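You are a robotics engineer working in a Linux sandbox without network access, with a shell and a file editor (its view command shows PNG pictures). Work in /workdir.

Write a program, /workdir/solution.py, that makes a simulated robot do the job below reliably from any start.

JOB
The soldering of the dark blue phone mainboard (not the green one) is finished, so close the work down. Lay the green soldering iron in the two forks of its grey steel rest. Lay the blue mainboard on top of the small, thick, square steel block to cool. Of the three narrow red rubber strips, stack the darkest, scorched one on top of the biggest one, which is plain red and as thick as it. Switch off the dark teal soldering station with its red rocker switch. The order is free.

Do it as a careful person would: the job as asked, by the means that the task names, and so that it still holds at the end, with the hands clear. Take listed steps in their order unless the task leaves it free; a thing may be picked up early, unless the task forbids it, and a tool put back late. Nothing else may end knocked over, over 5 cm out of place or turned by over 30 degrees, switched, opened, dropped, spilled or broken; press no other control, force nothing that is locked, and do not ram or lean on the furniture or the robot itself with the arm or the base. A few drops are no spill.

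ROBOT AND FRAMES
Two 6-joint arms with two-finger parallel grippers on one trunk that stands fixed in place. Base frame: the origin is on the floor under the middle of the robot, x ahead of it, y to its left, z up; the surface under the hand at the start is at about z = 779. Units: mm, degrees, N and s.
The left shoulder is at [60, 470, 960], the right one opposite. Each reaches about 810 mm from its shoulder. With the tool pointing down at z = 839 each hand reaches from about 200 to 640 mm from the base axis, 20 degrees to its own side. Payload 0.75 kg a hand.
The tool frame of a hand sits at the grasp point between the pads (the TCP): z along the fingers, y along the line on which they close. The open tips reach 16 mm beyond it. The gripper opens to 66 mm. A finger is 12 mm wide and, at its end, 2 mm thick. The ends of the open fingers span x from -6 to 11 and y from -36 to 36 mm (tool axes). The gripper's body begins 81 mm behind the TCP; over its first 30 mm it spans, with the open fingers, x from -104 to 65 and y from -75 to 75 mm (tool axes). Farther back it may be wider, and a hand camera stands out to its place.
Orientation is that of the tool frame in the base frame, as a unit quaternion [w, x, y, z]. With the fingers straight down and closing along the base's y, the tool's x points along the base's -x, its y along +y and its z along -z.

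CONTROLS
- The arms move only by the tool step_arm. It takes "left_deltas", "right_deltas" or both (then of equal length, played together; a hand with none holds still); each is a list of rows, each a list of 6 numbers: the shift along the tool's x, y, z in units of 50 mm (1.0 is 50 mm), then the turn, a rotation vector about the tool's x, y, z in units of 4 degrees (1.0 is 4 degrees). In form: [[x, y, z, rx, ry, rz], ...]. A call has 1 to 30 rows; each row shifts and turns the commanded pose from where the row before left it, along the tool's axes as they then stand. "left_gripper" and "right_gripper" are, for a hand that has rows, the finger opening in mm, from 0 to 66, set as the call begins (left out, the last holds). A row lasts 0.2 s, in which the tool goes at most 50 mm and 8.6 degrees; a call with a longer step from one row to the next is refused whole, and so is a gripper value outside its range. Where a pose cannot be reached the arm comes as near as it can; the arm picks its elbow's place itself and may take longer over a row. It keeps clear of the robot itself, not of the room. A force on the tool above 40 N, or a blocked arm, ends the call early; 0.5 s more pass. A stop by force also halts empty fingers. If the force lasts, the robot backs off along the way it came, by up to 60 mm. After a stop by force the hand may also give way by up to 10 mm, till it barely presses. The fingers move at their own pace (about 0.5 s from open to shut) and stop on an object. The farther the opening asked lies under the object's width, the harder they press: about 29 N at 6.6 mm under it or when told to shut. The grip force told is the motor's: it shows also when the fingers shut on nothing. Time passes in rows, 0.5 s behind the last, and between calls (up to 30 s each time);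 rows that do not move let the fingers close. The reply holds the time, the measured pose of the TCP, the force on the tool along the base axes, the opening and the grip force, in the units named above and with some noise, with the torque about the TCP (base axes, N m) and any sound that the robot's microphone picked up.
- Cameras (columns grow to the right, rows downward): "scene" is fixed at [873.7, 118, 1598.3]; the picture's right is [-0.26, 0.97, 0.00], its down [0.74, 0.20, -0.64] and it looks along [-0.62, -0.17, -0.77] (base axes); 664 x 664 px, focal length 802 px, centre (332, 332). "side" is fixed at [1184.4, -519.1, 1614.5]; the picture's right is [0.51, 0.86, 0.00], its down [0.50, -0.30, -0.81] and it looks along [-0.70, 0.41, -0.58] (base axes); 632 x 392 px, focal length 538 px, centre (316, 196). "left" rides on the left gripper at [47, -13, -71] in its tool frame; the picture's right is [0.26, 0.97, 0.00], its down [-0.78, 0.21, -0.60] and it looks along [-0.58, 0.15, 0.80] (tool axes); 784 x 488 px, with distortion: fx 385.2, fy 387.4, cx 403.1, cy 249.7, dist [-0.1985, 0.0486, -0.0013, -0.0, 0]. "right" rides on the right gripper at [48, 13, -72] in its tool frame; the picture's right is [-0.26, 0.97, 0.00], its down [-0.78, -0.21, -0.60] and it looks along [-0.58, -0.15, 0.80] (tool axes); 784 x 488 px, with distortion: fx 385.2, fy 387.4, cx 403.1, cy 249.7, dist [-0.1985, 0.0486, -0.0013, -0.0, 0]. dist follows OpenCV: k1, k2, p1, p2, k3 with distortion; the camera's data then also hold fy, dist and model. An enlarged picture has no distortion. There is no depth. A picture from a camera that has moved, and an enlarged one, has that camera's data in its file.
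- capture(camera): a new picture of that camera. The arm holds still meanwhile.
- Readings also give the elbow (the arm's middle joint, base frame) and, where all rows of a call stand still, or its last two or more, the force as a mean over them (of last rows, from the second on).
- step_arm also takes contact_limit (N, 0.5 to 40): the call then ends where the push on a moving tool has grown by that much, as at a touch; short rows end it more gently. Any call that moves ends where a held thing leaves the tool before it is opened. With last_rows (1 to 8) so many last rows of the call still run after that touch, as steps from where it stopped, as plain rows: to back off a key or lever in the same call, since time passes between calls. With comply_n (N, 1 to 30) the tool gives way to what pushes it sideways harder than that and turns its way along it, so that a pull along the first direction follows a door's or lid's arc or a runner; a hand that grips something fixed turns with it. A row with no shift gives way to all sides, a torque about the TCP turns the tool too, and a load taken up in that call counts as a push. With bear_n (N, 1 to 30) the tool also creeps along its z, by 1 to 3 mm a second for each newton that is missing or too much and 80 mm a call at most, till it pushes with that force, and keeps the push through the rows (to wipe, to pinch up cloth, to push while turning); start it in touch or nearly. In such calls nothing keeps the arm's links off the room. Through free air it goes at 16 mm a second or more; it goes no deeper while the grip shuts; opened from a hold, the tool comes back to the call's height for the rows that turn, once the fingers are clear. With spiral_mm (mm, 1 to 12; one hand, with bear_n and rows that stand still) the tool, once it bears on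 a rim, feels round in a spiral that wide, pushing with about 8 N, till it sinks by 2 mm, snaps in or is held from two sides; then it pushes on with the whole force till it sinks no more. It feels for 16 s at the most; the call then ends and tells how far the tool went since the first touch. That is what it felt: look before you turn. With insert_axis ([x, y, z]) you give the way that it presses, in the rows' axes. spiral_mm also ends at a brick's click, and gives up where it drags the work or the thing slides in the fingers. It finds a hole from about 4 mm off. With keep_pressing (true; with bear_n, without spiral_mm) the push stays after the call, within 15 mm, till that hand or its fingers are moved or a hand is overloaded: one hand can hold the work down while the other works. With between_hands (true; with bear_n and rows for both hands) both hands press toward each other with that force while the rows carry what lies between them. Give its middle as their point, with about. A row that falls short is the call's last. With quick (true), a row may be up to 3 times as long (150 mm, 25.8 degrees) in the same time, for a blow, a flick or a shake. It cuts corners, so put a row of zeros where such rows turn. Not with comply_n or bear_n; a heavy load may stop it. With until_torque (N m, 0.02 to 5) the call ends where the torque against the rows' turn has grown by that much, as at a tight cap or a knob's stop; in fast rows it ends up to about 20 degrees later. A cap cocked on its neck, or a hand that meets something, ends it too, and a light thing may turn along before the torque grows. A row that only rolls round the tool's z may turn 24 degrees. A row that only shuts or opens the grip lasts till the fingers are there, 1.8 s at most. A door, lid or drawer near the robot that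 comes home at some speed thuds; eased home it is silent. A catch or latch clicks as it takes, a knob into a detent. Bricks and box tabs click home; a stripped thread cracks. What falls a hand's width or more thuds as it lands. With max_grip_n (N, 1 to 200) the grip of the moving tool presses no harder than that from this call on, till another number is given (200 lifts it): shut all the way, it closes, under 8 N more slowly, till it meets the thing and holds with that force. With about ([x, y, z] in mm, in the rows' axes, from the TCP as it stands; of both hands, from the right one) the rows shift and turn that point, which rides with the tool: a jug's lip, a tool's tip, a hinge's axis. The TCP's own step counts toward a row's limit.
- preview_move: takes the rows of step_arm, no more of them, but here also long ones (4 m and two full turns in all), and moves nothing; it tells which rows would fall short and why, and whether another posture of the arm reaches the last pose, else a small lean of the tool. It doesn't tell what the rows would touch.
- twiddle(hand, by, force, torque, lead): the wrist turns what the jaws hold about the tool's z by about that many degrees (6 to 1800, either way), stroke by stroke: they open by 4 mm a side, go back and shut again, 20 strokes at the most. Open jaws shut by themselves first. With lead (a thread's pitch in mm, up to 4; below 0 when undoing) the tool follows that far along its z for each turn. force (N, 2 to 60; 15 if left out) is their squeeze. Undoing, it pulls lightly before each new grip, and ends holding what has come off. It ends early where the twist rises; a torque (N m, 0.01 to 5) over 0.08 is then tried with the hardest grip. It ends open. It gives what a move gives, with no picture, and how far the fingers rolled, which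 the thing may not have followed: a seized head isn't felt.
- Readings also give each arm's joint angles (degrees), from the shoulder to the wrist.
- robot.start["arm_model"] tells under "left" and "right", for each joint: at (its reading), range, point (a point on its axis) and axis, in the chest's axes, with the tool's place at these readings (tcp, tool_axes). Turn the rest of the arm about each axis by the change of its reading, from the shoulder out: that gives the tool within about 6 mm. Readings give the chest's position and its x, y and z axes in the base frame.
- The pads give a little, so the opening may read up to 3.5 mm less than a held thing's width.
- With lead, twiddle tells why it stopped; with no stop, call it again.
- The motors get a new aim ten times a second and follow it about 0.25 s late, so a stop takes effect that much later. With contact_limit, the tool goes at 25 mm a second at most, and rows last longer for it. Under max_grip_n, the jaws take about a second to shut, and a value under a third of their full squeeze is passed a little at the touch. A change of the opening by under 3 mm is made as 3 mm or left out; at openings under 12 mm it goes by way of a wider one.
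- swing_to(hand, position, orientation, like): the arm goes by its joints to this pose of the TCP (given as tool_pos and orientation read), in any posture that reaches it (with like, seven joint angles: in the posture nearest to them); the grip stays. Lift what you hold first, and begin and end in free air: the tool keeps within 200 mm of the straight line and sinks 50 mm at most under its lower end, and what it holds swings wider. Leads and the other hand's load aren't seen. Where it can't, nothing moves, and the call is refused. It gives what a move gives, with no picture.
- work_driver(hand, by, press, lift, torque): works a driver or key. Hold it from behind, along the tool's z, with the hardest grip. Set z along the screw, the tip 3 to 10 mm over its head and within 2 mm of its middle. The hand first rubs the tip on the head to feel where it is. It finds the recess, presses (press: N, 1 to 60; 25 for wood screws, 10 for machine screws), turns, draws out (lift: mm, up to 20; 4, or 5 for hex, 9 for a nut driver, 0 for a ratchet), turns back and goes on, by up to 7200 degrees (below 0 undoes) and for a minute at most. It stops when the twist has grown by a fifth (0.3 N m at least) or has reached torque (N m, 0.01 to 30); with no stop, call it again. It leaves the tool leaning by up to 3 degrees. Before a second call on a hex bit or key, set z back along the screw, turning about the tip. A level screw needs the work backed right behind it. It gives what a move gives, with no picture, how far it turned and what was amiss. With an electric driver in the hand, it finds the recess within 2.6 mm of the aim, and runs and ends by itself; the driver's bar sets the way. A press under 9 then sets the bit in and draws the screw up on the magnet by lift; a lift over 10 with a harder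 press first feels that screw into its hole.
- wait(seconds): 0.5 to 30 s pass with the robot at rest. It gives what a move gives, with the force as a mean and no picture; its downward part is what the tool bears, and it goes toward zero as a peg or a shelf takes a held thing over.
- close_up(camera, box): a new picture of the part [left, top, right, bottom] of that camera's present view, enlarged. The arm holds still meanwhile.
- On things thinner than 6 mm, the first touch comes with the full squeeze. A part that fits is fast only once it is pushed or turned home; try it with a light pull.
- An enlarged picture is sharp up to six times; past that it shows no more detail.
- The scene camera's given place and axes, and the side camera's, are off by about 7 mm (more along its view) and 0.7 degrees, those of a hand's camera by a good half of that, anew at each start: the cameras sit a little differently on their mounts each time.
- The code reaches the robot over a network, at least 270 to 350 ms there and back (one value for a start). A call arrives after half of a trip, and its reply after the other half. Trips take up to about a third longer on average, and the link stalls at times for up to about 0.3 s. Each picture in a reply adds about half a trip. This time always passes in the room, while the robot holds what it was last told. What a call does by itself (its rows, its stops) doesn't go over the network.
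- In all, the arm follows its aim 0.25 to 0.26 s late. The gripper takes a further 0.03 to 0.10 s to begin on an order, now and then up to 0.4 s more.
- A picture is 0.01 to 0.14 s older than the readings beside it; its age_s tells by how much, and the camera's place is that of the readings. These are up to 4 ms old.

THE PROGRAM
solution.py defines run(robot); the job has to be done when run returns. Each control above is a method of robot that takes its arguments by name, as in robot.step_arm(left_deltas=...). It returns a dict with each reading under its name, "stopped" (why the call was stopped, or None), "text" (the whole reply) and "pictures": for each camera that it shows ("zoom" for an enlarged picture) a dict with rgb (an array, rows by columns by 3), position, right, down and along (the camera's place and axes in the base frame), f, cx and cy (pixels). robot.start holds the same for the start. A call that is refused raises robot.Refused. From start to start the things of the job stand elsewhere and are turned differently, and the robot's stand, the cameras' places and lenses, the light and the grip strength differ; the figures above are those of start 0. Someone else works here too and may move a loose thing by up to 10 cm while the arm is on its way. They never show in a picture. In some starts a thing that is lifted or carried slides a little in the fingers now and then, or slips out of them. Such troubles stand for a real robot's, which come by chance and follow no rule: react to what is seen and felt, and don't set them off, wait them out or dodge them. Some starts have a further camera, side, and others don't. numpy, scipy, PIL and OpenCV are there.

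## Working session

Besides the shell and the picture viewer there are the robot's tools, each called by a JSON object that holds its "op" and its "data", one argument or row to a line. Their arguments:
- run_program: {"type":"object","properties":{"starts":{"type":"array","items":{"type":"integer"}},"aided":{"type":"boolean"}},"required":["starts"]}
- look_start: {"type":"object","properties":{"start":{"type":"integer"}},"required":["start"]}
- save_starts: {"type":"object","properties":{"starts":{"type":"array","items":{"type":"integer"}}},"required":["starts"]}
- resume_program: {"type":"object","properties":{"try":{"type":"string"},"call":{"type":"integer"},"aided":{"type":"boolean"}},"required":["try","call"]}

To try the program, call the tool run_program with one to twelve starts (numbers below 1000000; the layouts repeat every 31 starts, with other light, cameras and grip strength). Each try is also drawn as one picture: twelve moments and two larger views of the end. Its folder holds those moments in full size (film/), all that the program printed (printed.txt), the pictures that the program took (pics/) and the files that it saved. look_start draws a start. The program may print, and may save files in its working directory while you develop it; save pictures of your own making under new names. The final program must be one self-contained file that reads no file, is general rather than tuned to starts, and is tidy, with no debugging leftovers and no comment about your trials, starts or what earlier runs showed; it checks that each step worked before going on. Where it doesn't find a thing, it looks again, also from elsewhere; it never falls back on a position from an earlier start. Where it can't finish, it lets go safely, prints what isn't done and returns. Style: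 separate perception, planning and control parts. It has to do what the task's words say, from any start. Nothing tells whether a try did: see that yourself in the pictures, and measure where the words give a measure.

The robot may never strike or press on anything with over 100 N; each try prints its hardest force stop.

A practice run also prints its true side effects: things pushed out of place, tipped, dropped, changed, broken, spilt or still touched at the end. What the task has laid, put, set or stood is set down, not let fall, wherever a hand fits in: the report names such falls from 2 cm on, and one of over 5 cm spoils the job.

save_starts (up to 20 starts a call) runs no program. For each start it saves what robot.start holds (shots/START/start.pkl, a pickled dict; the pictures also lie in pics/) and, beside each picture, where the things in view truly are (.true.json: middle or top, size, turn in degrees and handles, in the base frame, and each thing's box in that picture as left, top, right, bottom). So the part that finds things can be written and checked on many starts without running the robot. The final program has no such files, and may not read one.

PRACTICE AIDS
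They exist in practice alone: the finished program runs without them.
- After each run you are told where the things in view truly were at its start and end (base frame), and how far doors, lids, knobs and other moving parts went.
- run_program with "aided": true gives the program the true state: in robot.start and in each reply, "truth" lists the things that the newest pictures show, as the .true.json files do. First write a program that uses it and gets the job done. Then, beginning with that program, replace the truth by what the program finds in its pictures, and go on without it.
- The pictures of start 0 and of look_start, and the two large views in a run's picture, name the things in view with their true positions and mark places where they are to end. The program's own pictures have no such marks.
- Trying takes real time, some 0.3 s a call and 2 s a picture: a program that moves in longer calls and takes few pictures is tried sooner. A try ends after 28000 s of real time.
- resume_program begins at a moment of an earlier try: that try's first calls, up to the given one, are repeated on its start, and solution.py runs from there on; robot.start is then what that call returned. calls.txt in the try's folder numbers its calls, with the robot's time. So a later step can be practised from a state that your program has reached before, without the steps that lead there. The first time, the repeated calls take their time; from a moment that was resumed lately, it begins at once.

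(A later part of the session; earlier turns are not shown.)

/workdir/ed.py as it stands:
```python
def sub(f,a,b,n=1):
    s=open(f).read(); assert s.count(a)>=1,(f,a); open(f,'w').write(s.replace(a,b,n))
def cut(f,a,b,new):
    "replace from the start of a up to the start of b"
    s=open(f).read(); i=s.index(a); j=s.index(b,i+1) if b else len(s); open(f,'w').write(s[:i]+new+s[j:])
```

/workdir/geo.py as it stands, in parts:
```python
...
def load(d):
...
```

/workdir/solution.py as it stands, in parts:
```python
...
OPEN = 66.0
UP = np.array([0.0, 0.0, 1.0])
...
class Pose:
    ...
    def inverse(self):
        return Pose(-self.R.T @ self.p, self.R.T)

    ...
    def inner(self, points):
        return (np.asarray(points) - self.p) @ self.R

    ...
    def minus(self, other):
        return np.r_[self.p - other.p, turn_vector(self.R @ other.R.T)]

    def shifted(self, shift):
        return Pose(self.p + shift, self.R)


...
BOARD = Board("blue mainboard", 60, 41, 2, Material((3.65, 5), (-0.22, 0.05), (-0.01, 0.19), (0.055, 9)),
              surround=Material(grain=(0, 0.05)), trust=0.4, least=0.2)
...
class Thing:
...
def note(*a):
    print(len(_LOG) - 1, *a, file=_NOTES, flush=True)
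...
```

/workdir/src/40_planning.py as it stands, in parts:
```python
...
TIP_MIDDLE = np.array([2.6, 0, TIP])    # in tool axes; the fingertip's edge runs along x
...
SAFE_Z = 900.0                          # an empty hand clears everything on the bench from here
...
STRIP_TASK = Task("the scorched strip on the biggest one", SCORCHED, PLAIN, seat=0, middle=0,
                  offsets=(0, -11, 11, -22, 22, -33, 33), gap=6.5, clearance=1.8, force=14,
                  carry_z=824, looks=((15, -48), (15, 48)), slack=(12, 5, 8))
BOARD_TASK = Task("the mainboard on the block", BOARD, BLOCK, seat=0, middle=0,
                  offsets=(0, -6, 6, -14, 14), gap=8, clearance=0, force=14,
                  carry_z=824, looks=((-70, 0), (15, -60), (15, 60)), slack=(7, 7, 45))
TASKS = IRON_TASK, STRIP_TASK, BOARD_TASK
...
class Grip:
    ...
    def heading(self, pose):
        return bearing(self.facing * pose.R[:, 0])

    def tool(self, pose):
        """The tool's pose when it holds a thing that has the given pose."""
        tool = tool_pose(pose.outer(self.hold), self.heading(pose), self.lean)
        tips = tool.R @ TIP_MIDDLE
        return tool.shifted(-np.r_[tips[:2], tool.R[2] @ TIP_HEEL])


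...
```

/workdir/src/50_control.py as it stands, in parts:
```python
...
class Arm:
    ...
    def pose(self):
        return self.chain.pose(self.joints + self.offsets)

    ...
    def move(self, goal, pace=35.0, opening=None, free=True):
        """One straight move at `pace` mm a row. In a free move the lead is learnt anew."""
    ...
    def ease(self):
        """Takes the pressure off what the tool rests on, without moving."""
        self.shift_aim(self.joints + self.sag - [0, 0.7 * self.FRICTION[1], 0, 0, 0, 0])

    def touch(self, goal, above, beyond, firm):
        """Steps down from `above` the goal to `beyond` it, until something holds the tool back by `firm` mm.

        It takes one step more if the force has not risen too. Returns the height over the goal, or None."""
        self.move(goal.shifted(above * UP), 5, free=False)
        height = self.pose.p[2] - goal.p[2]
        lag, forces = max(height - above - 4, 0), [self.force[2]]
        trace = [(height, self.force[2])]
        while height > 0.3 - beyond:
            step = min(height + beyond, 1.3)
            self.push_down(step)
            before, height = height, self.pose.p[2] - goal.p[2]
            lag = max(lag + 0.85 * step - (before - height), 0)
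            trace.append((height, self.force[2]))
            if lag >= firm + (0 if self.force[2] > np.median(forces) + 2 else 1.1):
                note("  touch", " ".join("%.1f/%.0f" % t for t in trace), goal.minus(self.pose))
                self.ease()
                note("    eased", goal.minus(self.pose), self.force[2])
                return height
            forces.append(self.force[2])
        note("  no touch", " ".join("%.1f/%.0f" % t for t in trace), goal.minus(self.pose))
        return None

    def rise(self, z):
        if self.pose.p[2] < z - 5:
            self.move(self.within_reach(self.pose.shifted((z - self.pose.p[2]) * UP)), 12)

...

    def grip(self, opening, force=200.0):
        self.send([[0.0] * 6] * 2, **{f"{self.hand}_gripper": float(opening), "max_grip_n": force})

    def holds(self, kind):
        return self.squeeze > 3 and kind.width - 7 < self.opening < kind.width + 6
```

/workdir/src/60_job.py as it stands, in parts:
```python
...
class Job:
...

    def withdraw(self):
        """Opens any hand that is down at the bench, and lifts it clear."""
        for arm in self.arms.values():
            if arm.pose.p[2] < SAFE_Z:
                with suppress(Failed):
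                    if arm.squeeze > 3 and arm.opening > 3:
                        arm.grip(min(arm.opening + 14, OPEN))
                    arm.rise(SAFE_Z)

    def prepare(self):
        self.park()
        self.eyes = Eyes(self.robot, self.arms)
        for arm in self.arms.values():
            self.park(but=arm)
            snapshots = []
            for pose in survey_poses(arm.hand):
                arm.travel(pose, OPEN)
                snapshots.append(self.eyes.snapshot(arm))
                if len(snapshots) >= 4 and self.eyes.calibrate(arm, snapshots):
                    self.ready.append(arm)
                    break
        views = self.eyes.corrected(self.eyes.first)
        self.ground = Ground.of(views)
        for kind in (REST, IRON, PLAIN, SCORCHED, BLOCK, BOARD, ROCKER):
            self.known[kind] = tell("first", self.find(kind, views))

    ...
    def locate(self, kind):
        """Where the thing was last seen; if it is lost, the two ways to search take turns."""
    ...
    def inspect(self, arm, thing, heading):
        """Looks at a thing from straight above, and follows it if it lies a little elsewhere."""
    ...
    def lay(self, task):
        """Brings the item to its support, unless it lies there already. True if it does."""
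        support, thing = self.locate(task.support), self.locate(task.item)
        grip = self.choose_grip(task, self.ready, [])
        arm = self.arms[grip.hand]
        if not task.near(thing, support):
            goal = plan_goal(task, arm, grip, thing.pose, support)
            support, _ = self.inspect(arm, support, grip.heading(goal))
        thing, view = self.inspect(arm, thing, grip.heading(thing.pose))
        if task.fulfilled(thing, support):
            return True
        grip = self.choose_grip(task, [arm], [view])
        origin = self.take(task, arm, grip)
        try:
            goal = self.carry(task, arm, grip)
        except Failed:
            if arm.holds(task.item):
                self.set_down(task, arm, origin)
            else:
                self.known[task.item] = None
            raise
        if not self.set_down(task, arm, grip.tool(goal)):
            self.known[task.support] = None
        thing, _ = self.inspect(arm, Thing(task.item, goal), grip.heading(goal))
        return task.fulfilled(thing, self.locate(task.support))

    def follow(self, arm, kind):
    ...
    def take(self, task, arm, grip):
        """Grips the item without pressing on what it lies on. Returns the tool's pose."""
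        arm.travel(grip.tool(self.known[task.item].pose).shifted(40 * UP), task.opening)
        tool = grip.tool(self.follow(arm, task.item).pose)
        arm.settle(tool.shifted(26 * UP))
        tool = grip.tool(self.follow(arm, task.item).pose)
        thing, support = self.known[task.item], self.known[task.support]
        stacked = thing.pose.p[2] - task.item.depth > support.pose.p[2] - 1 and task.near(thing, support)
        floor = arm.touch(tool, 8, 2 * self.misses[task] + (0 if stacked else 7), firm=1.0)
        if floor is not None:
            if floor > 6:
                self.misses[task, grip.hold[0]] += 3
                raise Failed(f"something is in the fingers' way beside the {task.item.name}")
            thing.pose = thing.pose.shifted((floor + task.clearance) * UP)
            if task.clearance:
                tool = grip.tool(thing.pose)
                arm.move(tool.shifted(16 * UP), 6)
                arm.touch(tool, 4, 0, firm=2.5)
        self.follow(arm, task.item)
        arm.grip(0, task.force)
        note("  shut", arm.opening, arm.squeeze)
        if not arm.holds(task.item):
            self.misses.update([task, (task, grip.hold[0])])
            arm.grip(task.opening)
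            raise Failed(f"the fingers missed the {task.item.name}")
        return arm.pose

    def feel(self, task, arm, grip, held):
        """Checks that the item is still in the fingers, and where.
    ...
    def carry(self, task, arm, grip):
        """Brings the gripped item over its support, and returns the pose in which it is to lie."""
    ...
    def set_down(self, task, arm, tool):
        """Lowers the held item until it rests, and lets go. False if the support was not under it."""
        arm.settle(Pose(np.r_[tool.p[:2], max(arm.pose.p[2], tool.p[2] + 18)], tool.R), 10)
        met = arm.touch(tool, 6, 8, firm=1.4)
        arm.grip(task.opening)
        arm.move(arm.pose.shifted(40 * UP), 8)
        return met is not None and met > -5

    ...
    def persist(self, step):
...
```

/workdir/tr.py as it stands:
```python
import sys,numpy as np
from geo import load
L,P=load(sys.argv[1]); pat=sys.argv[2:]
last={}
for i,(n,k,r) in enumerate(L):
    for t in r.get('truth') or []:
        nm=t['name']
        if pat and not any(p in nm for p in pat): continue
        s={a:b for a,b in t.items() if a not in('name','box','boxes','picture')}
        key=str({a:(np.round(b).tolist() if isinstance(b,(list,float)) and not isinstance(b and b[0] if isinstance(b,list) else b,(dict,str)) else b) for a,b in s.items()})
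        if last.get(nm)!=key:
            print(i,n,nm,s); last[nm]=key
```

```bash
cd /workdir; for r in runs/012_start9 runs/012_start5; do echo == $r; grep -E "RESULT" $r/notes.txt | sed -e 's/the commanded pose.*//; s/the left arm stopped short: //' | cut -c1-150; python3 tr.py $r "red soldering pad" | cut -c1-90; done
```

```text
== runs/012_start9
100 RESULT 5 0 FAILED the fingers missed the blue mainboard
122 RESULT 14 0 held 40.3 13.3 [ 7.4 -0.4 -2.4]
157 RESULT 5 1 FAILED stopped in row 4 (left hand): the held thing left the tool; 
179 RESULT 3 0 held 40.9 3.0 [ 4.5  0.6 -1.8]
215 RESULT 14 1 held 40.3 13.8 [ 5.2  0.2 -3.9]
243 RESULT 7 1 held 40.9 4.5 [ 4.7  0.  -4.1]
273 RESULT 5 0 FAILED stopped in row 6 (left hand): the held thing left the tool; 
295 RESULT 3 1 held 40.9 3.1 [ 6.6 -0.3 -2.4]
325 RESULT 14 2 held 40.3 13.7 [ 5.3 -0.4 -2.5]
354 RESULT 5 2 held 40.9 4.5 [ 7.4 -0.6 -1.7]
383 RESULT 7 0 held 40.9 4.6 [ 7.1 -0.4 -1.4]
390 RESULT 7 0 FAILED stopped in row 8 (left hand): the held thing left the tool; 
414 RESULT 5 1 held 40.9 6.6 [ 6.6 -0.6 -2.1]
12 step_arm red soldering pad {'centre': [372.0, 70.0, 785.0], 'size': [224.0, 166.0, 5.0]
118 step_arm red soldering pad {'centre': [373.0, 69.0, 785.0], 'size': [224.0, 166.0, 5.0
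175 step_arm red soldering pad {'centre': [374.0, 69.0, 785.0], 'size': [224.0, 166.0, 5.0
177 step_arm red soldering pad {'centre': [373.0, 69.0, 785.0], 'size': [224.0, 166.0, 5.0
189 step_arm red soldering pad {'centre': [374.0, 69.0, 785.0], 'size': [224.0, 166.0, 5.0
209 step_arm red soldering pad {'centre': [374.0, 68.0, 785.0], 'size': [224.0, 166.0, 5.0
241 step_arm red soldering pad {'centre': [373.0, 68.0, 785.0], 'size': [224.0, 166.0, 5.0
251 step_arm red soldering pad {'centre': [374.0, 68.0, 785.0], 'size': [224.0, 166.0, 5.0
270 step_arm red soldering pad {'centre': [374.0, 67.0, 785.0], 'size': [224.0, 166.0, 5.0
323 step_arm red soldering pad {'centre': [373.0, 67.0, 785.0], 'size': [224.0, 166.0, 5.0
350 step_arm red soldering pad {'centre': [373.0, 66.0, 785.0], 'size': [224.0, 166.0, 5.0
361 step_arm red soldering pad {'centre': [373.0, 66.0, 785.0], 'size': [224.0, 166.0, 5.0
379 step_arm red soldering pad {'centre': [373.0, 66.0, 785.0], 'size': [224.0, 166.0, 5.0
389 step_arm red soldering pad {'centre': [373.0, 66.0, 785.0], 'size': [224.0, 166.0, 5.0
409 step_arm red soldering pad {'centre': [373.0, 65.0, 785.0], 'size': [224.0, 166.0, 5.0
412 step_arm red soldering pad {'centre': [373.0, 65.0, 785.0], 'size': [224.0, 166.0, 5.0
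== runs/012_start5
104 RESULT 5 0 held 36.8 4.8 [ 6.  -0.8 -2.1]
134 RESULT 14 0 FAILED stopped in row 2 (left hand): the held thing left the tool; 
158 RESULT 5 1 held 40.9 6.2 [ 6.4 -0.4 -1. ]
185 RESULT 3 0 FAILED stopped in row 1 (left hand): the held thing left the tool; 
207 RESULT 14 1 held 40.6 13.1 [ 5.1  0.  -1.7]
239 RESULT 7 1 held 38.0 6.0 [ 4.9 -0.6  1.1]
269 RESULT 5 0 held 40.6 6.9 [ 4.7 -0.2 -1.3]
272 RESULT 5 0 FAILED stopped in row 1 (left hand): the held thing left the tool; 
292 RESULT 3 1 FAILED stopped in row 7 (left hand): the held thing left the tool; 
310 RESULT 14 2 held 40.6 12.7 [ 6.1 -4.5 -2. ]
338 RESULT 5 2 FAILED stopped in row 8 (left hand): the held thing left the tool; 
356 RESULT 7 0 FAILED stopped in row 1 (left hand): the held thing left the tool; 
375 RESULT 5 1 FAILED stopped in row 4 (left hand): the held thing left the tool; 
14 step_arm red soldering pad {'centre': [322.0, 70.0, 785.0], 'size': [224.0, 166.0, 5.0]
100 step_arm red soldering pad {'centre': [322.0, 69.0, 785.0], 'size': [224.0, 166.0, 5.0
132 step_arm red soldering pad {'centre': [323.0, 69.0, 785.0], 'size': [224.0, 166.0, 5.0
166 step_arm red soldering pad {'centre': [323.0, 68.0, 785.0], 'size': [224.0, 166.0, 5.0
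232 step_arm red soldering pad {'centre': [324.0, 68.0, 785.0], 'size': [224.0, 166.0, 5.0
247 step_arm red soldering pad {'centre': [324.0, 67.0, 785.0], 'size': [224.0, 166.0, 5.0
308 step_arm red soldering pad {'centre': [325.0, 67.0, 785.0], 'size': [224.0, 166.0, 5.0
318 step_arm red soldering pad {'centre': [325.0, 66.0, 785.0], 'size': [224.0, 166.0, 5.0
```

```bash
cd /workdir && cat > gl.py <<'E'
import sys,pickle,numpy as np
np.set_printoptions(linewidth=200,suppress=True,precision=1)
run=sys.argv[1]; L=pickle.load(open(run+'/log.pkl','rb'))
def board(r):
    for t in r.get('truth') or []:
        if 'blue phone' in t['name']: return t['centre'],t['yaw'],t['tilt']
steps=[(i,k,r) for i,(n,k,r) in enumerate(L) if n=='step_arm' and 'left_deltas' in k]
for j,(i,k,r) in enumerate(steps):
    if k.get('left_gripper')==0 and 'max_grip_n' in k and steps[j-1][2]['left_grip_width']>50:
        p=steps[j-1][2]; nx=steps[j+1][2]
        print(i,'F',k['max_grip_n'],'z %.1f>%.1f'%(p['left_tool_pos'][2],r['left_tool_pos'][2]),'Fz %.0f>%.0f'%(p['left_ft_force'][2],r['left_ft_force'][2]),'w',r['left_grip_width'],r['left_grip_force'],board(p),board(r),'| lift',nx['left_tool_pos'][2],nx['left_grip_width'],board(nx),(nx['stopped'] or '')[:17])
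E
python3 gl.py runs/012_start9; echo; python3 gl.py runs/012_start5
```

```text
99 F 5 z 802.9>803.8 Fz -4>-1 w 31.9 0.9 ([322.0, 136.0, 790.0], -93.0, 0) ([322.0, 133.0, 790.0], -81.0, 0) | lift 804.0 56.6 ([308.0, 135.0, 790.0], -93.0, 0) 
120 F 14 z 802.5>803.1 Fz -4>-0 w 40.3 13.2 ([308.0, 134.0, 790.0], -93.0, 0) ([309.0, 135.0, 790.0], -92.0, 1) | lift 827.5 40.3 ([309.0, 134.0, 815.0], -92.0, 1) 
156 F 5 z 803.6>803.6 Fz -1>2 w 37.5 3.3 ([311.0, 134.0, 790.0], -91.0, 0) ([312.0, 134.0, 790.0], -91.0, 0) | lift 822.2 5.0 ([312.0, 133.0, 790.0], -77.0, 0) stopped in row 4 
177 F 3 z 802.7>803.1 Fz -7>-0 w 40.9 2.9 ([312.0, 133.0, 790.0], -77.0, 0) ([311.0, 132.0, 790.0], -76.0, 0) | lift 828.6 40.9 ([310.0, 133.0, 815.0], -76.0, 0) 
213 F 14 z 802.9>802.8 Fz 4>1 w 40.3 14.0 ([312.0, 131.0, 790.0], -76.0, 0) ([312.0, 130.0, 790.0], -75.0, 0) | lift 826.7 40.3 ([312.0, 131.0, 814.0], -75.0, 0) 
241 F 7 z 802.5>802.5 Fz 2>3 w 40.9 4.3 ([312.0, 130.0, 790.0], -75.0, 0) ([312.0, 130.0, 790.0], -74.0, 0) | lift 826.1 40.9 ([311.0, 130.0, 814.0], -74.0, 0) 
272 F 5 z 802.4>802.9 Fz -5>-0 w 40.9 6.5 ([313.0, 129.0, 790.0], -73.0, 0) ([310.0, 128.0, 790.0], -72.0, 0) | lift 827.4 23.5 ([308.0, 130.0, 790.0], -72.0, 0) stopped in row 6 
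293 F 3 z 802.7>802.7 Fz 2>3 w 40.9 3.1 ([308.0, 130.0, 790.0], -72.0, 0) ([309.0, 130.0, 791.0], -71.0, 2) | lift 828.1 40.9 ([308.0, 131.0, 816.0], -71.0, 2) 
323 F 14 z 802.7>802.7 Fz 9>7 w 40.6 14.1 ([309.0, 130.0, 790.0], -71.0, 0) ([311.0, 130.0, 790.0], -70.0, 0) | lift 828.6 40.3 ([309.0, 129.0, 816.0], -70.0, 1) 
352 F 5 z 802.8>802.5 Fz 10>9 w 42.8 5.7 ([311.0, 131.0, 790.0], -69.0, 0) ([313.0, 131.0, 790.0], -69.0, 0) | lift 826.3 40.9 ([312.0, 128.0, 814.0], -68.0, 1) 
381 F 7 z 802.8>802.9 Fz -5>-0 w 40.9 5.0 ([314.0, 132.0, 790.0], -68.0, 0) ([315.0, 132.0, 790.0], -68.0, 0) | lift 827.5 40.9 ([315.0, 133.0, 814.0], -68.0, 3) 
412 F 5 z 802.6>802.7 Fz 3>0 w 40.9 6.6 ([307.0, 129.0, 790.0], -71.0, 0) ([309.0, 129.0, 790.0], -70.0, 0) | lift 825.9 40.9 ([308.0, 130.0, 813.0], -70.0, 0) 

102 F 5 z 803.1>803.9 Fz -7>-1 w 36.8 5.5 ([273.0, 135.0, 790.0], -91.0, 0) ([275.0, 134.0, 790.0], -88.0, 0) | lift 829.6 36.8 ([275.0, 133.0, 816.0], -87.0, 0) 
134 F 14 z 803.0>804.0 Fz -5>-1 w 22.0 0.0 ([275.0, 134.0, 790.0], -86.0, 0) ([264.0, 136.0, 790.0], -117.0, 0) | lift 820.2 0.0 ([263.0, 139.0, 790.0], -97.0, 0) stopped in row 3 
156 F 5 z 803.5>803.6 Fz 0>-0 w 40.9 5.5 ([264.0, 138.0, 790.0], -97.0, 0) ([265.0, 138.0, 790.0], -96.0, 0) | lift 829.1 40.9 ([265.0, 138.0, 816.0], -95.0, 1) 
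184 F 3 z 803.2>803.8 Fz -7>-4 w 38.6 1.8 ([266.0, 137.0, 790.0], -96.0, 0) ([266.0, 137.0, 790.0], -94.0, 0) | lift 804.4 31.0 ([267.0, 135.0, 790.0], -81.0, 0) stopped in row 1 
205 F 14 z 803.4>803.3 Fz 1>2 w 40.6 13.2 ([268.0, 134.0, 790.0], -81.0, 0) ([267.0, 134.0, 790.0], -80.0, 0) | lift 827.8 40.6 ([267.0, 134.0, 815.0], -80.0, 1) 
237 F 7 z 803.7>803.8 Fz 1>4 w 38.6 8.5 ([266.0, 132.0, 790.0], -80.0, 0) ([269.0, 133.0, 790.0], -79.0, 0) | lift 829.2 38.0 ([270.0, 131.0, 815.0], -79.0, 0) 
267 F 5 z 803.1>803.9 Fz -6>0 w 40.6 6.9 ([272.0, 132.0, 790.0], -78.0, 0) ([272.0, 132.0, 790.0], -78.0, 0) | lift 828.0 40.6 ([272.0, 132.0, 814.0], -78.0, 0) 
291 F 3 z 803.4>803.4 Fz 1>0 w 40.9 4.3 ([272.0, 132.0, 790.0], -78.0, 0) ([272.0, 132.0, 790.0], -76.0, 0) | lift 829.4 19.4 ([270.0, 134.0, 790.0], -76.0, 0) stopped in row 7 
308 F 14 z 803.1>802.7 Fz 11>10 w 40.6 11.3 ([270.0, 134.0, 790.0], -76.0, 0) ([275.0, 134.0, 790.0], -75.0, 0) | lift 827.4 40.6 ([273.0, 133.0, 815.0], -75.0, 1) 
337 F 5 z 803.0>803.0 Fz 9>9 w 40.6 6.6 ([275.0, 135.0, 790.0], -75.0, 0) ([278.0, 135.0, 790.0], -74.0, 0) | lift 829.2 14.8 ([275.0, 139.0, 790.0], -74.0, 0) stopped in row 8 
356 F 7 z 803.2>804.3 Fz -5>-0 w 31.6 1.8 ([275.0, 139.0, 790.0], -74.0, 0) ([275.0, 136.0, 790.0], -61.0, 0) | lift 843.8 0.0 ([268.0, 142.0, 790.0], -83.0, 0) stopped in row 5 
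374 F 5 z 803.5>804.0 Fz 0>1 w 37.4 2.6 ([268.0, 142.0, 790.0], -83.0, 0) ([268.0, 142.0, 790.0], -82.0, 0) | lift 820.3 11.6 ([269.0, 140.0, 790.0], -70.0, 0) stopped in row 4 
```

```bash
cd /workdir && python3 - <<'E'
from ed import *
f='src/50_control.py'
sub(f,'''                self.ease()
                note("    eased", goal.minus(self.pose), self.force[2])
''','')
sub(f,"It takes one step more if the force has not risen too. Returns the height over the goal, or None.",
      "It takes one step more if the force has not risen too. Returns the height over the goal at which\n        the tool then bears lightly, or None.")
sub(f,'''    def grip(self, opening, force=200.0):''','''    def back_off(self):
        """Lifts the hand clear of the bench. Shut fingers open just above it, so as to drag nothing."""
        if self.squeeze > 3 and self.opening > 3:
            self.move(self.pose.shifted(6 * UP), 3)
            self.grip(min(self.opening + 18, OPEN))
        self.rise(SAFE_Z)

    def grip(self, opening, force=200.0):''')
f='src/60_job.py'
cut(f,'    def withdraw(self):','    def prepare(self):','''    def withdraw(self):
        for arm, _ in product(self.arms.values(), range(2)):
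            if arm.pose.p[2] < SAFE_Z - 5:
                with suppress(Failed):
                    arm.back_off()

''')
cut(f,'        try:\n            goal = self.carry','        thing, _ = self.inspect(arm, Thing(task.item, goal)','''        try:
            goal = self.carry(task, arm, grip)
        except Failed:
            if arm.holds(task.item):
                self.set_down(task, arm, origin)
            else:
                self.known[task.item] = None
            raise
        self.known[task.item] = None
        if not self.set_down(task, arm, grip.tool(goal)):
            self.known[task.support] = None
''')
sub(f,'''"""Grips the item without pressing on what it lies on. Returns the tool's pose."""''',
'''"""Feels for what the item lies on, and grips it with the task's clearance. Returns the tool's pose."""''')
sub(f,'''            self.misses.update([task, (task, grip.hold[0])])
            arm.grip(task.opening)
''','''            self.misses.update([task, (task, grip.hold[0])])
''')
sub(f,'''        met = arm.touch(tool, 6, 8, firm=1.4)
''','''        met = arm.touch(tool, 6, 8, firm=1.4)
        if met is not None:
            arm.ease()
''')
f='src/40_planning.py'
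sub(f,"gap=8, clearance=0","gap=6.5, clearance=0")
sub(f,"slack=(7, 7, 45)","slack=(10, 10, 45)")
E
cat > exp1.py <<'E'


def run(robot):
    job = Job(robot)
    job.prepare()
    job.persist(lambda: job.lay(STRIP_TASK))
    for force, offset in [(14, 6), (14, 0), (20, 6), (14, -6), (14, 6), (20, 0), (10, 6), (14, 14), (14, 6), (200, 6)]:
        task = replace(BOARD_TASK, force=force)
        arm = job.arms["left"]
        try:
            thing = job.locate(BOARD)
            grip = Grip("left", np.array([offset, 0, -2.0]), 1, 0)
            thing, view = job.inspect(arm, thing, grip.heading(thing.pose))
            origin = job.take(task, arm, grip)
            held = arm.pose.inverse() @ job.known[BOARD].pose
            arm.move(arm.pose.shifted(36 * UP), 8)
            arm.move(arm.pose.shifted([0, -50, 0]), 14)
            arm.move(arm.pose.shifted([0, 50, 0]), 14)
            held, _ = job.feel(task, arm, grip, held)
            note("RESULT", force, offset, "held", arm.opening, arm.squeeze, held.inner(TIP_MIDDLE))
            job.set_down(task, arm, origin)
        except Failed as trouble:
            note("RESULT", force, offset, "FAILED", trouble)
            job.withdraw()
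E
cat src/[1-6]*.py exp1.py src/99* > solution.py; python3 -m py_compile solution.py
```

```text
(no output)
```

{"op": "run_program", "data": {
  "starts": [9,5,4],
  "aided": true
}}

```text
start 9: the program ran to its end; ended at 535 s after 366 calls; force stops 0; side effects: camera bit tipped; picture: runs/013_start9/film.png
truly, at the start (base frame, mm): soldering iron middle [321.0, 3.0, 795.0], turned -101.0 degrees; iron rest top [347.0, -155.0, 804.0], turned -90.0 degrees; blue phone mainboard middle [324.0, 135.0, 790.0], turned -90.0 degrees; steel bench block middle [331.0, 217.0, 793.0], turned -90.0 degrees; scorched rubber block middle [361.0, 125.0, 792.0], turned -90.0 degrees; long rubber block middle [417.0, 225.0, 787.0], turned 0.0 degrees; soldering station switch middle [606.0, -118.0, 830.0], turned to 12.0 degrees (shut -12.0, open 12.0); iron rest middle [347.0, -155.0, 800.0], turned 0.0 degrees; curing box lid middle [434.0, -221.0, 815.0], turned to -0.0 degrees (shut 0.0, open 100.0); wide rubber offcut middle [390.0, -54.0, 785.0], turned 0.0 degrees; flat file middle [412.0, -52.0, 789.0], turned -83.0 degrees; paper warranty label middle [466.0, -124.0, 784.0], its own corners [[447.0, -112.0, 784.0], [468.0, -146.0, 782.0], [485.0, -135.0, 783.0], [465.0, -101.0, 784.0]], 100% lying open; black key flex middle [441.0, -50.0, 783.0], turned -94.0 degrees; curing box button middle [417.0, -301.0, 811.0], slid to -0.0 (shut 0.0, open 2.0); UV curing box middle [435.0, -239.0, 795.0], turned -90.0 degrees; spare part pack middle [481.0, -105.0, 782.0], turned 0.0 degrees
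truly, at the end (base frame, mm): soldering iron middle [312.0, -13.0, 795.0], turned -89.0 degrees; iron rest top [347.0, -155.0, 804.0], turned -90.0 degrees; blue phone mainboard middle [320.0, 135.0, 790.0], turned -89.0 degrees; steel bench block middle [331.0, 216.0, 793.0], turned -90.0 degrees; scorched rubber block middle [415.0, 227.0, 794.0], turned 178.0 degrees; long rubber block middle [418.0, 224.0, 787.0], turned 0.0 degrees; soldering station switch middle [606.0, -118.0, 830.0], turned to 12.0 degrees (shut -12.0, open 12.0); red soldering pad middle [374.0, 66.0, 785.0], turned -92.0 degrees; silicone work mat middle [415.0, 83.0, 784.0], turned -92.0 degrees; charging board middle [353.0, 264.0, 781.0], turned -28.0 degrees; key flex strip middle [411.0, 49.0, 788.0], turned -42.0 degrees; earpiece speaker middle [458.0, 104.0, 786.0], turned -91.0 degrees; tin heat shield middle [394.0, 19.0, 788.0], turned -90.0 degrees; tweezers arm middle [414.0, 19.0, 793.0], turned to -0.0 degrees (shut 0.0, open 5.0); taped sensor middle [475.0, 142.0, 785.0], turned -94.0 degrees; earbud cell middle [476.0, 153.0, 785.0], turned -100.0 degrees
truly, parts that move: soldering station switch turns from -12 (shut) to 12 (open) degrees: 12 at the start, 12 to 12 on the way, 12 at the end; curing box lid turns from 0 (shut) to 100 (open) degrees: -0 at the start, -0 to -0 on the way, -0 at the end; curing box button slides from 0 (shut) to 2 (open) mm: -0 at the start, -0 to -0 on the way, -0 at the end; charger switch turns from -12 (shut) to 12 (open) degrees: -12 at the start, -12 to -12 on the way, -12 at the end; heating plate switch turns from -12 (shut) to 12 (open) degrees: -12 at the start, -12 to -12 on the way, -12 at the end; heating plate dial turns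 from 0 (shut) to 240 (open) degrees: 0 at the start, 0 to 0 on the way, 0 at the end; motors drawer slides from 0 (shut) to 110 (open) mm: 0 at the start, 0 to 0 on the way, 0 at the end; earbud case lid turns from 0 (shut) to 105 (open) degrees: -0 at the start, -0 to -0 on the way, -0 at the end

start 5: the program ran to its end; ended at 586 s after 387 calls; force stops 0; side effects: camera bit tipped; picture: runs/013_start5/film.png
truly, at the start (base frame, mm): soldering iron middle [271.0, 3.0, 795.0], turned -101.0 degrees; iron rest top [297.0, -155.0, 804.0], turned -90.0 degrees; blue phone mainboard middle [274.0, 135.0, 790.0], turned -90.0 degrees; steel bench block middle [281.0, 217.0, 793.0], turned -90.0 degrees; scorched rubber block middle [311.0, 125.0, 792.0], turned -90.0 degrees; long rubber block middle [367.0, 225.0, 787.0], turned 0.0 degrees; soldering station switch middle [556.0, -118.0, 830.0], turned to 12.0 degrees (shut -12.0, open 12.0); wide rubber offcut middle [340.0, -54.0, 785.0], turned 0.0 degrees; flat file middle [362.0, -52.0, 789.0], turned -83.0 degrees; tin heat shield middle [342.0, 23.0, 788.0], turned -90.0 degrees; tweezers arm middle [361.0, 23.0, 793.0], turned to -0.0 degrees (shut 0.0, open 5.0); iron rest middle [297.0, -155.0, 800.0], turned 0.0 degrees; curved tweezers middle [363.0, 32.0, 792.0], turned -55.0 degrees; black key flex middle [391.0, -50.0, 783.0], turned -94.0 degrees; small lithium cell middle [391.0, 19.0, 790.0], turned -140.0 degrees; key flex strip middle [358.0, 53.0, 788.0], turned -42.0 degrees
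truly, at the end (base frame, mm): soldering iron middle [265.0, -23.0, 794.0], turned -101.0 degrees; iron rest top [297.0, -155.0, 804.0], turned -90.0 degrees; blue phone mainboard middle [291.0, 136.0, 790.0], turned -80.0 degrees; steel bench block middle [281.0, 216.0, 793.0], turned -90.0 degrees; scorched rubber block middle [366.0, 226.0, 794.0], turned 178.0 degrees; long rubber block middle [368.0, 223.0, 787.0], turned 0.0 degrees; soldering station switch middle [556.0, -118.0, 830.0], turned to 12.0 degrees (shut -12.0, open 12.0); red soldering pad middle [322.0, 65.0, 785.0], turned -91.0 degrees; silicone work mat middle [365.0, 83.0, 784.0], turned -92.0 degrees; key flex strip middle [359.0, 48.0, 788.0], turned -41.0 degrees; charging board middle [303.0, 264.0, 781.0], turned -28.0 degrees; earpiece speaker middle [407.0, 102.0, 786.0], turned -84.0 degrees; tin heat shield middle [342.0, 18.0, 788.0], turned -89.0 degrees; taped sensor middle [425.0, 141.0, 785.0], turned -94.0 degrees; earbud cell middle [426.0, 153.0, 785.0], turned -99.0 degrees; white ear tip middle [434.0, 150.0, 789.0], turned -86.0 degrees
truly, parts that move: soldering station switch turns from -12 (shut) to 12 (open) degrees: 12 at the start, 12 to 12 on the way, 12 at the end; tweezers arm turns from 0 (shut) to 5 (open) degrees: -0 at the start, -0 to -0 on the way, -0 at the end; charger switch turns from -12 (shut) to 12 (open) degrees: -12 at the start, -12 to -12 on the way, -12 at the end; heating plate switch turns from -12 (shut) to 12 (open) degrees: -12 at the start, -12 to -12 on the way, -12 at the end; heating plate dial turns from 0 (shut) to 240 (open) degrees: 0 at the start, 0 to 0 on the way, 0 at the end; earbud case lid turns from 0 (shut) to 105 (open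) degrees: -0 at the start, -0 to -0 on the way, -0 at the end; curing box lid turns from 0 (shut) to 100 (open) degrees: -0 at the start, -0 to -0 on the way, -0 at the end; curing box button slides from 0 (shut) to 2 (open) mm: -0 at the start, -0 to -0 on the way, -0 at the end

start 4: the program ran to its end; ended at 617 s after 408 calls; force stops 0; side effects: camera bit tipped; picture: runs/013_start4/film.png
truly, at the start (base frame, mm): soldering iron middle [271.0, -47.0, 795.0], turned -101.0 degrees; iron rest top [297.0, -205.0, 804.0], turned -90.0 degrees; blue phone mainboard middle [274.0, 85.0, 790.0], turned -90.0 degrees; steel bench block middle [281.0, 167.0, 793.0], turned -90.0 degrees; scorched rubber block middle [311.0, 75.0, 792.0], turned -90.0 degrees; long rubber block middle [367.0, 175.0, 787.0], turned 0.0 degrees; soldering station switch middle [556.0, -168.0, 830.0], turned to 12.0 degrees (shut -12.0, open 12.0); flat file middle [362.0, -102.0, 789.0], turned -83.0 degrees; wide rubber offcut middle [340.0, -104.0, 785.0], turned 0.0 degrees; iron rest middle [297.0, -205.0, 800.0], turned 0.0 degrees; curing box lid middle [384.0, -271.0, 815.0], turned to -0.0 degrees (shut 0.0, open 100.0); black key flex middle [391.0, -100.0, 783.0], turned -94.0 degrees; tan supply lead middle [365.0, 328.0, 845.0]; white supply lead middle [351.0, 330.0, 844.0]; charging board middle [303.0, 214.0, 781.0], turned -28.0 degrees; tweezers arm middle [361.0, -27.0, 793.0], turned to -0.0 degrees (shut 0.0, open 5.0)
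truly, at the end (base frame, mm): soldering iron middle [269.0, -64.0, 795.0], turned -91.0 degrees; iron rest top [297.0, -205.0, 804.0], turned -90.0 degrees; blue phone mainboard middle [288.0, 89.0, 790.0], turned -85.0 degrees; steel bench block middle [281.0, 166.0, 793.0], turned -90.0 degrees; scorched rubber block middle [366.0, 174.0, 794.0], turned 177.0 degrees; long rubber block middle [369.0, 174.0, 787.0], turned 0.0 degrees; soldering station switch middle [556.0, -168.0, 830.0], turned to 12.0 degrees (shut -12.0, open 12.0); red soldering pad middle [324.0, 16.0, 785.0], turned -92.0 degrees; silicone work mat middle [365.0, 33.0, 784.0], turned -92.0 degrees; charging board middle [303.0, 214.0, 781.0], turned -28.0 degrees; key flex strip middle [361.0, -1.0, 788.0], turned -42.0 degrees; earpiece speaker middle [408.0, 53.0, 786.0], turned -88.0 degrees; taped sensor middle [425.0, 92.0, 785.0], turned -94.0 degrees; tin heat shield middle [344.0, -31.0, 788.0], turned -90.0 degrees; earbud cell middle [426.0, 103.0, 785.0], turned -99.0 degrees; tweezers arm middle [364.0, -31.0, 793.0], turned to -0.0 degrees (shut 0.0, open 5.0)
truly, parts that move: soldering station switch turns from -12 (shut) to 12 (open) degrees: 12 at the start, 12 to 12 on the way, 12 at the end; curing box lid turns from 0 (shut) to 100 (open) degrees: -0 at the start, -0 to -0 on the way, -0 at the end; tweezers arm turns from 0 (shut) to 5 (open) degrees: -0 at the start, -0 to -0 on the way, -0 at the end; charger switch turns from -12 (shut) to 12 (open) degrees: -12 at the start, -12 to -12 on the way, -12 at the end; heating plate dial turns from 0 (shut) to 240 (open) degrees: 0 at the start, 0 to 0 on the way, 0 at the end; heating plate switch turns from -12 (shut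) to 12 (open) degrees: -12 at the start, -12 to -12 on the way, -12 at the end; earbud case lid turns from 0 (shut) to 105 (open) degrees: -0 at the start, -0 to -0 on the way, -0 at the end
```

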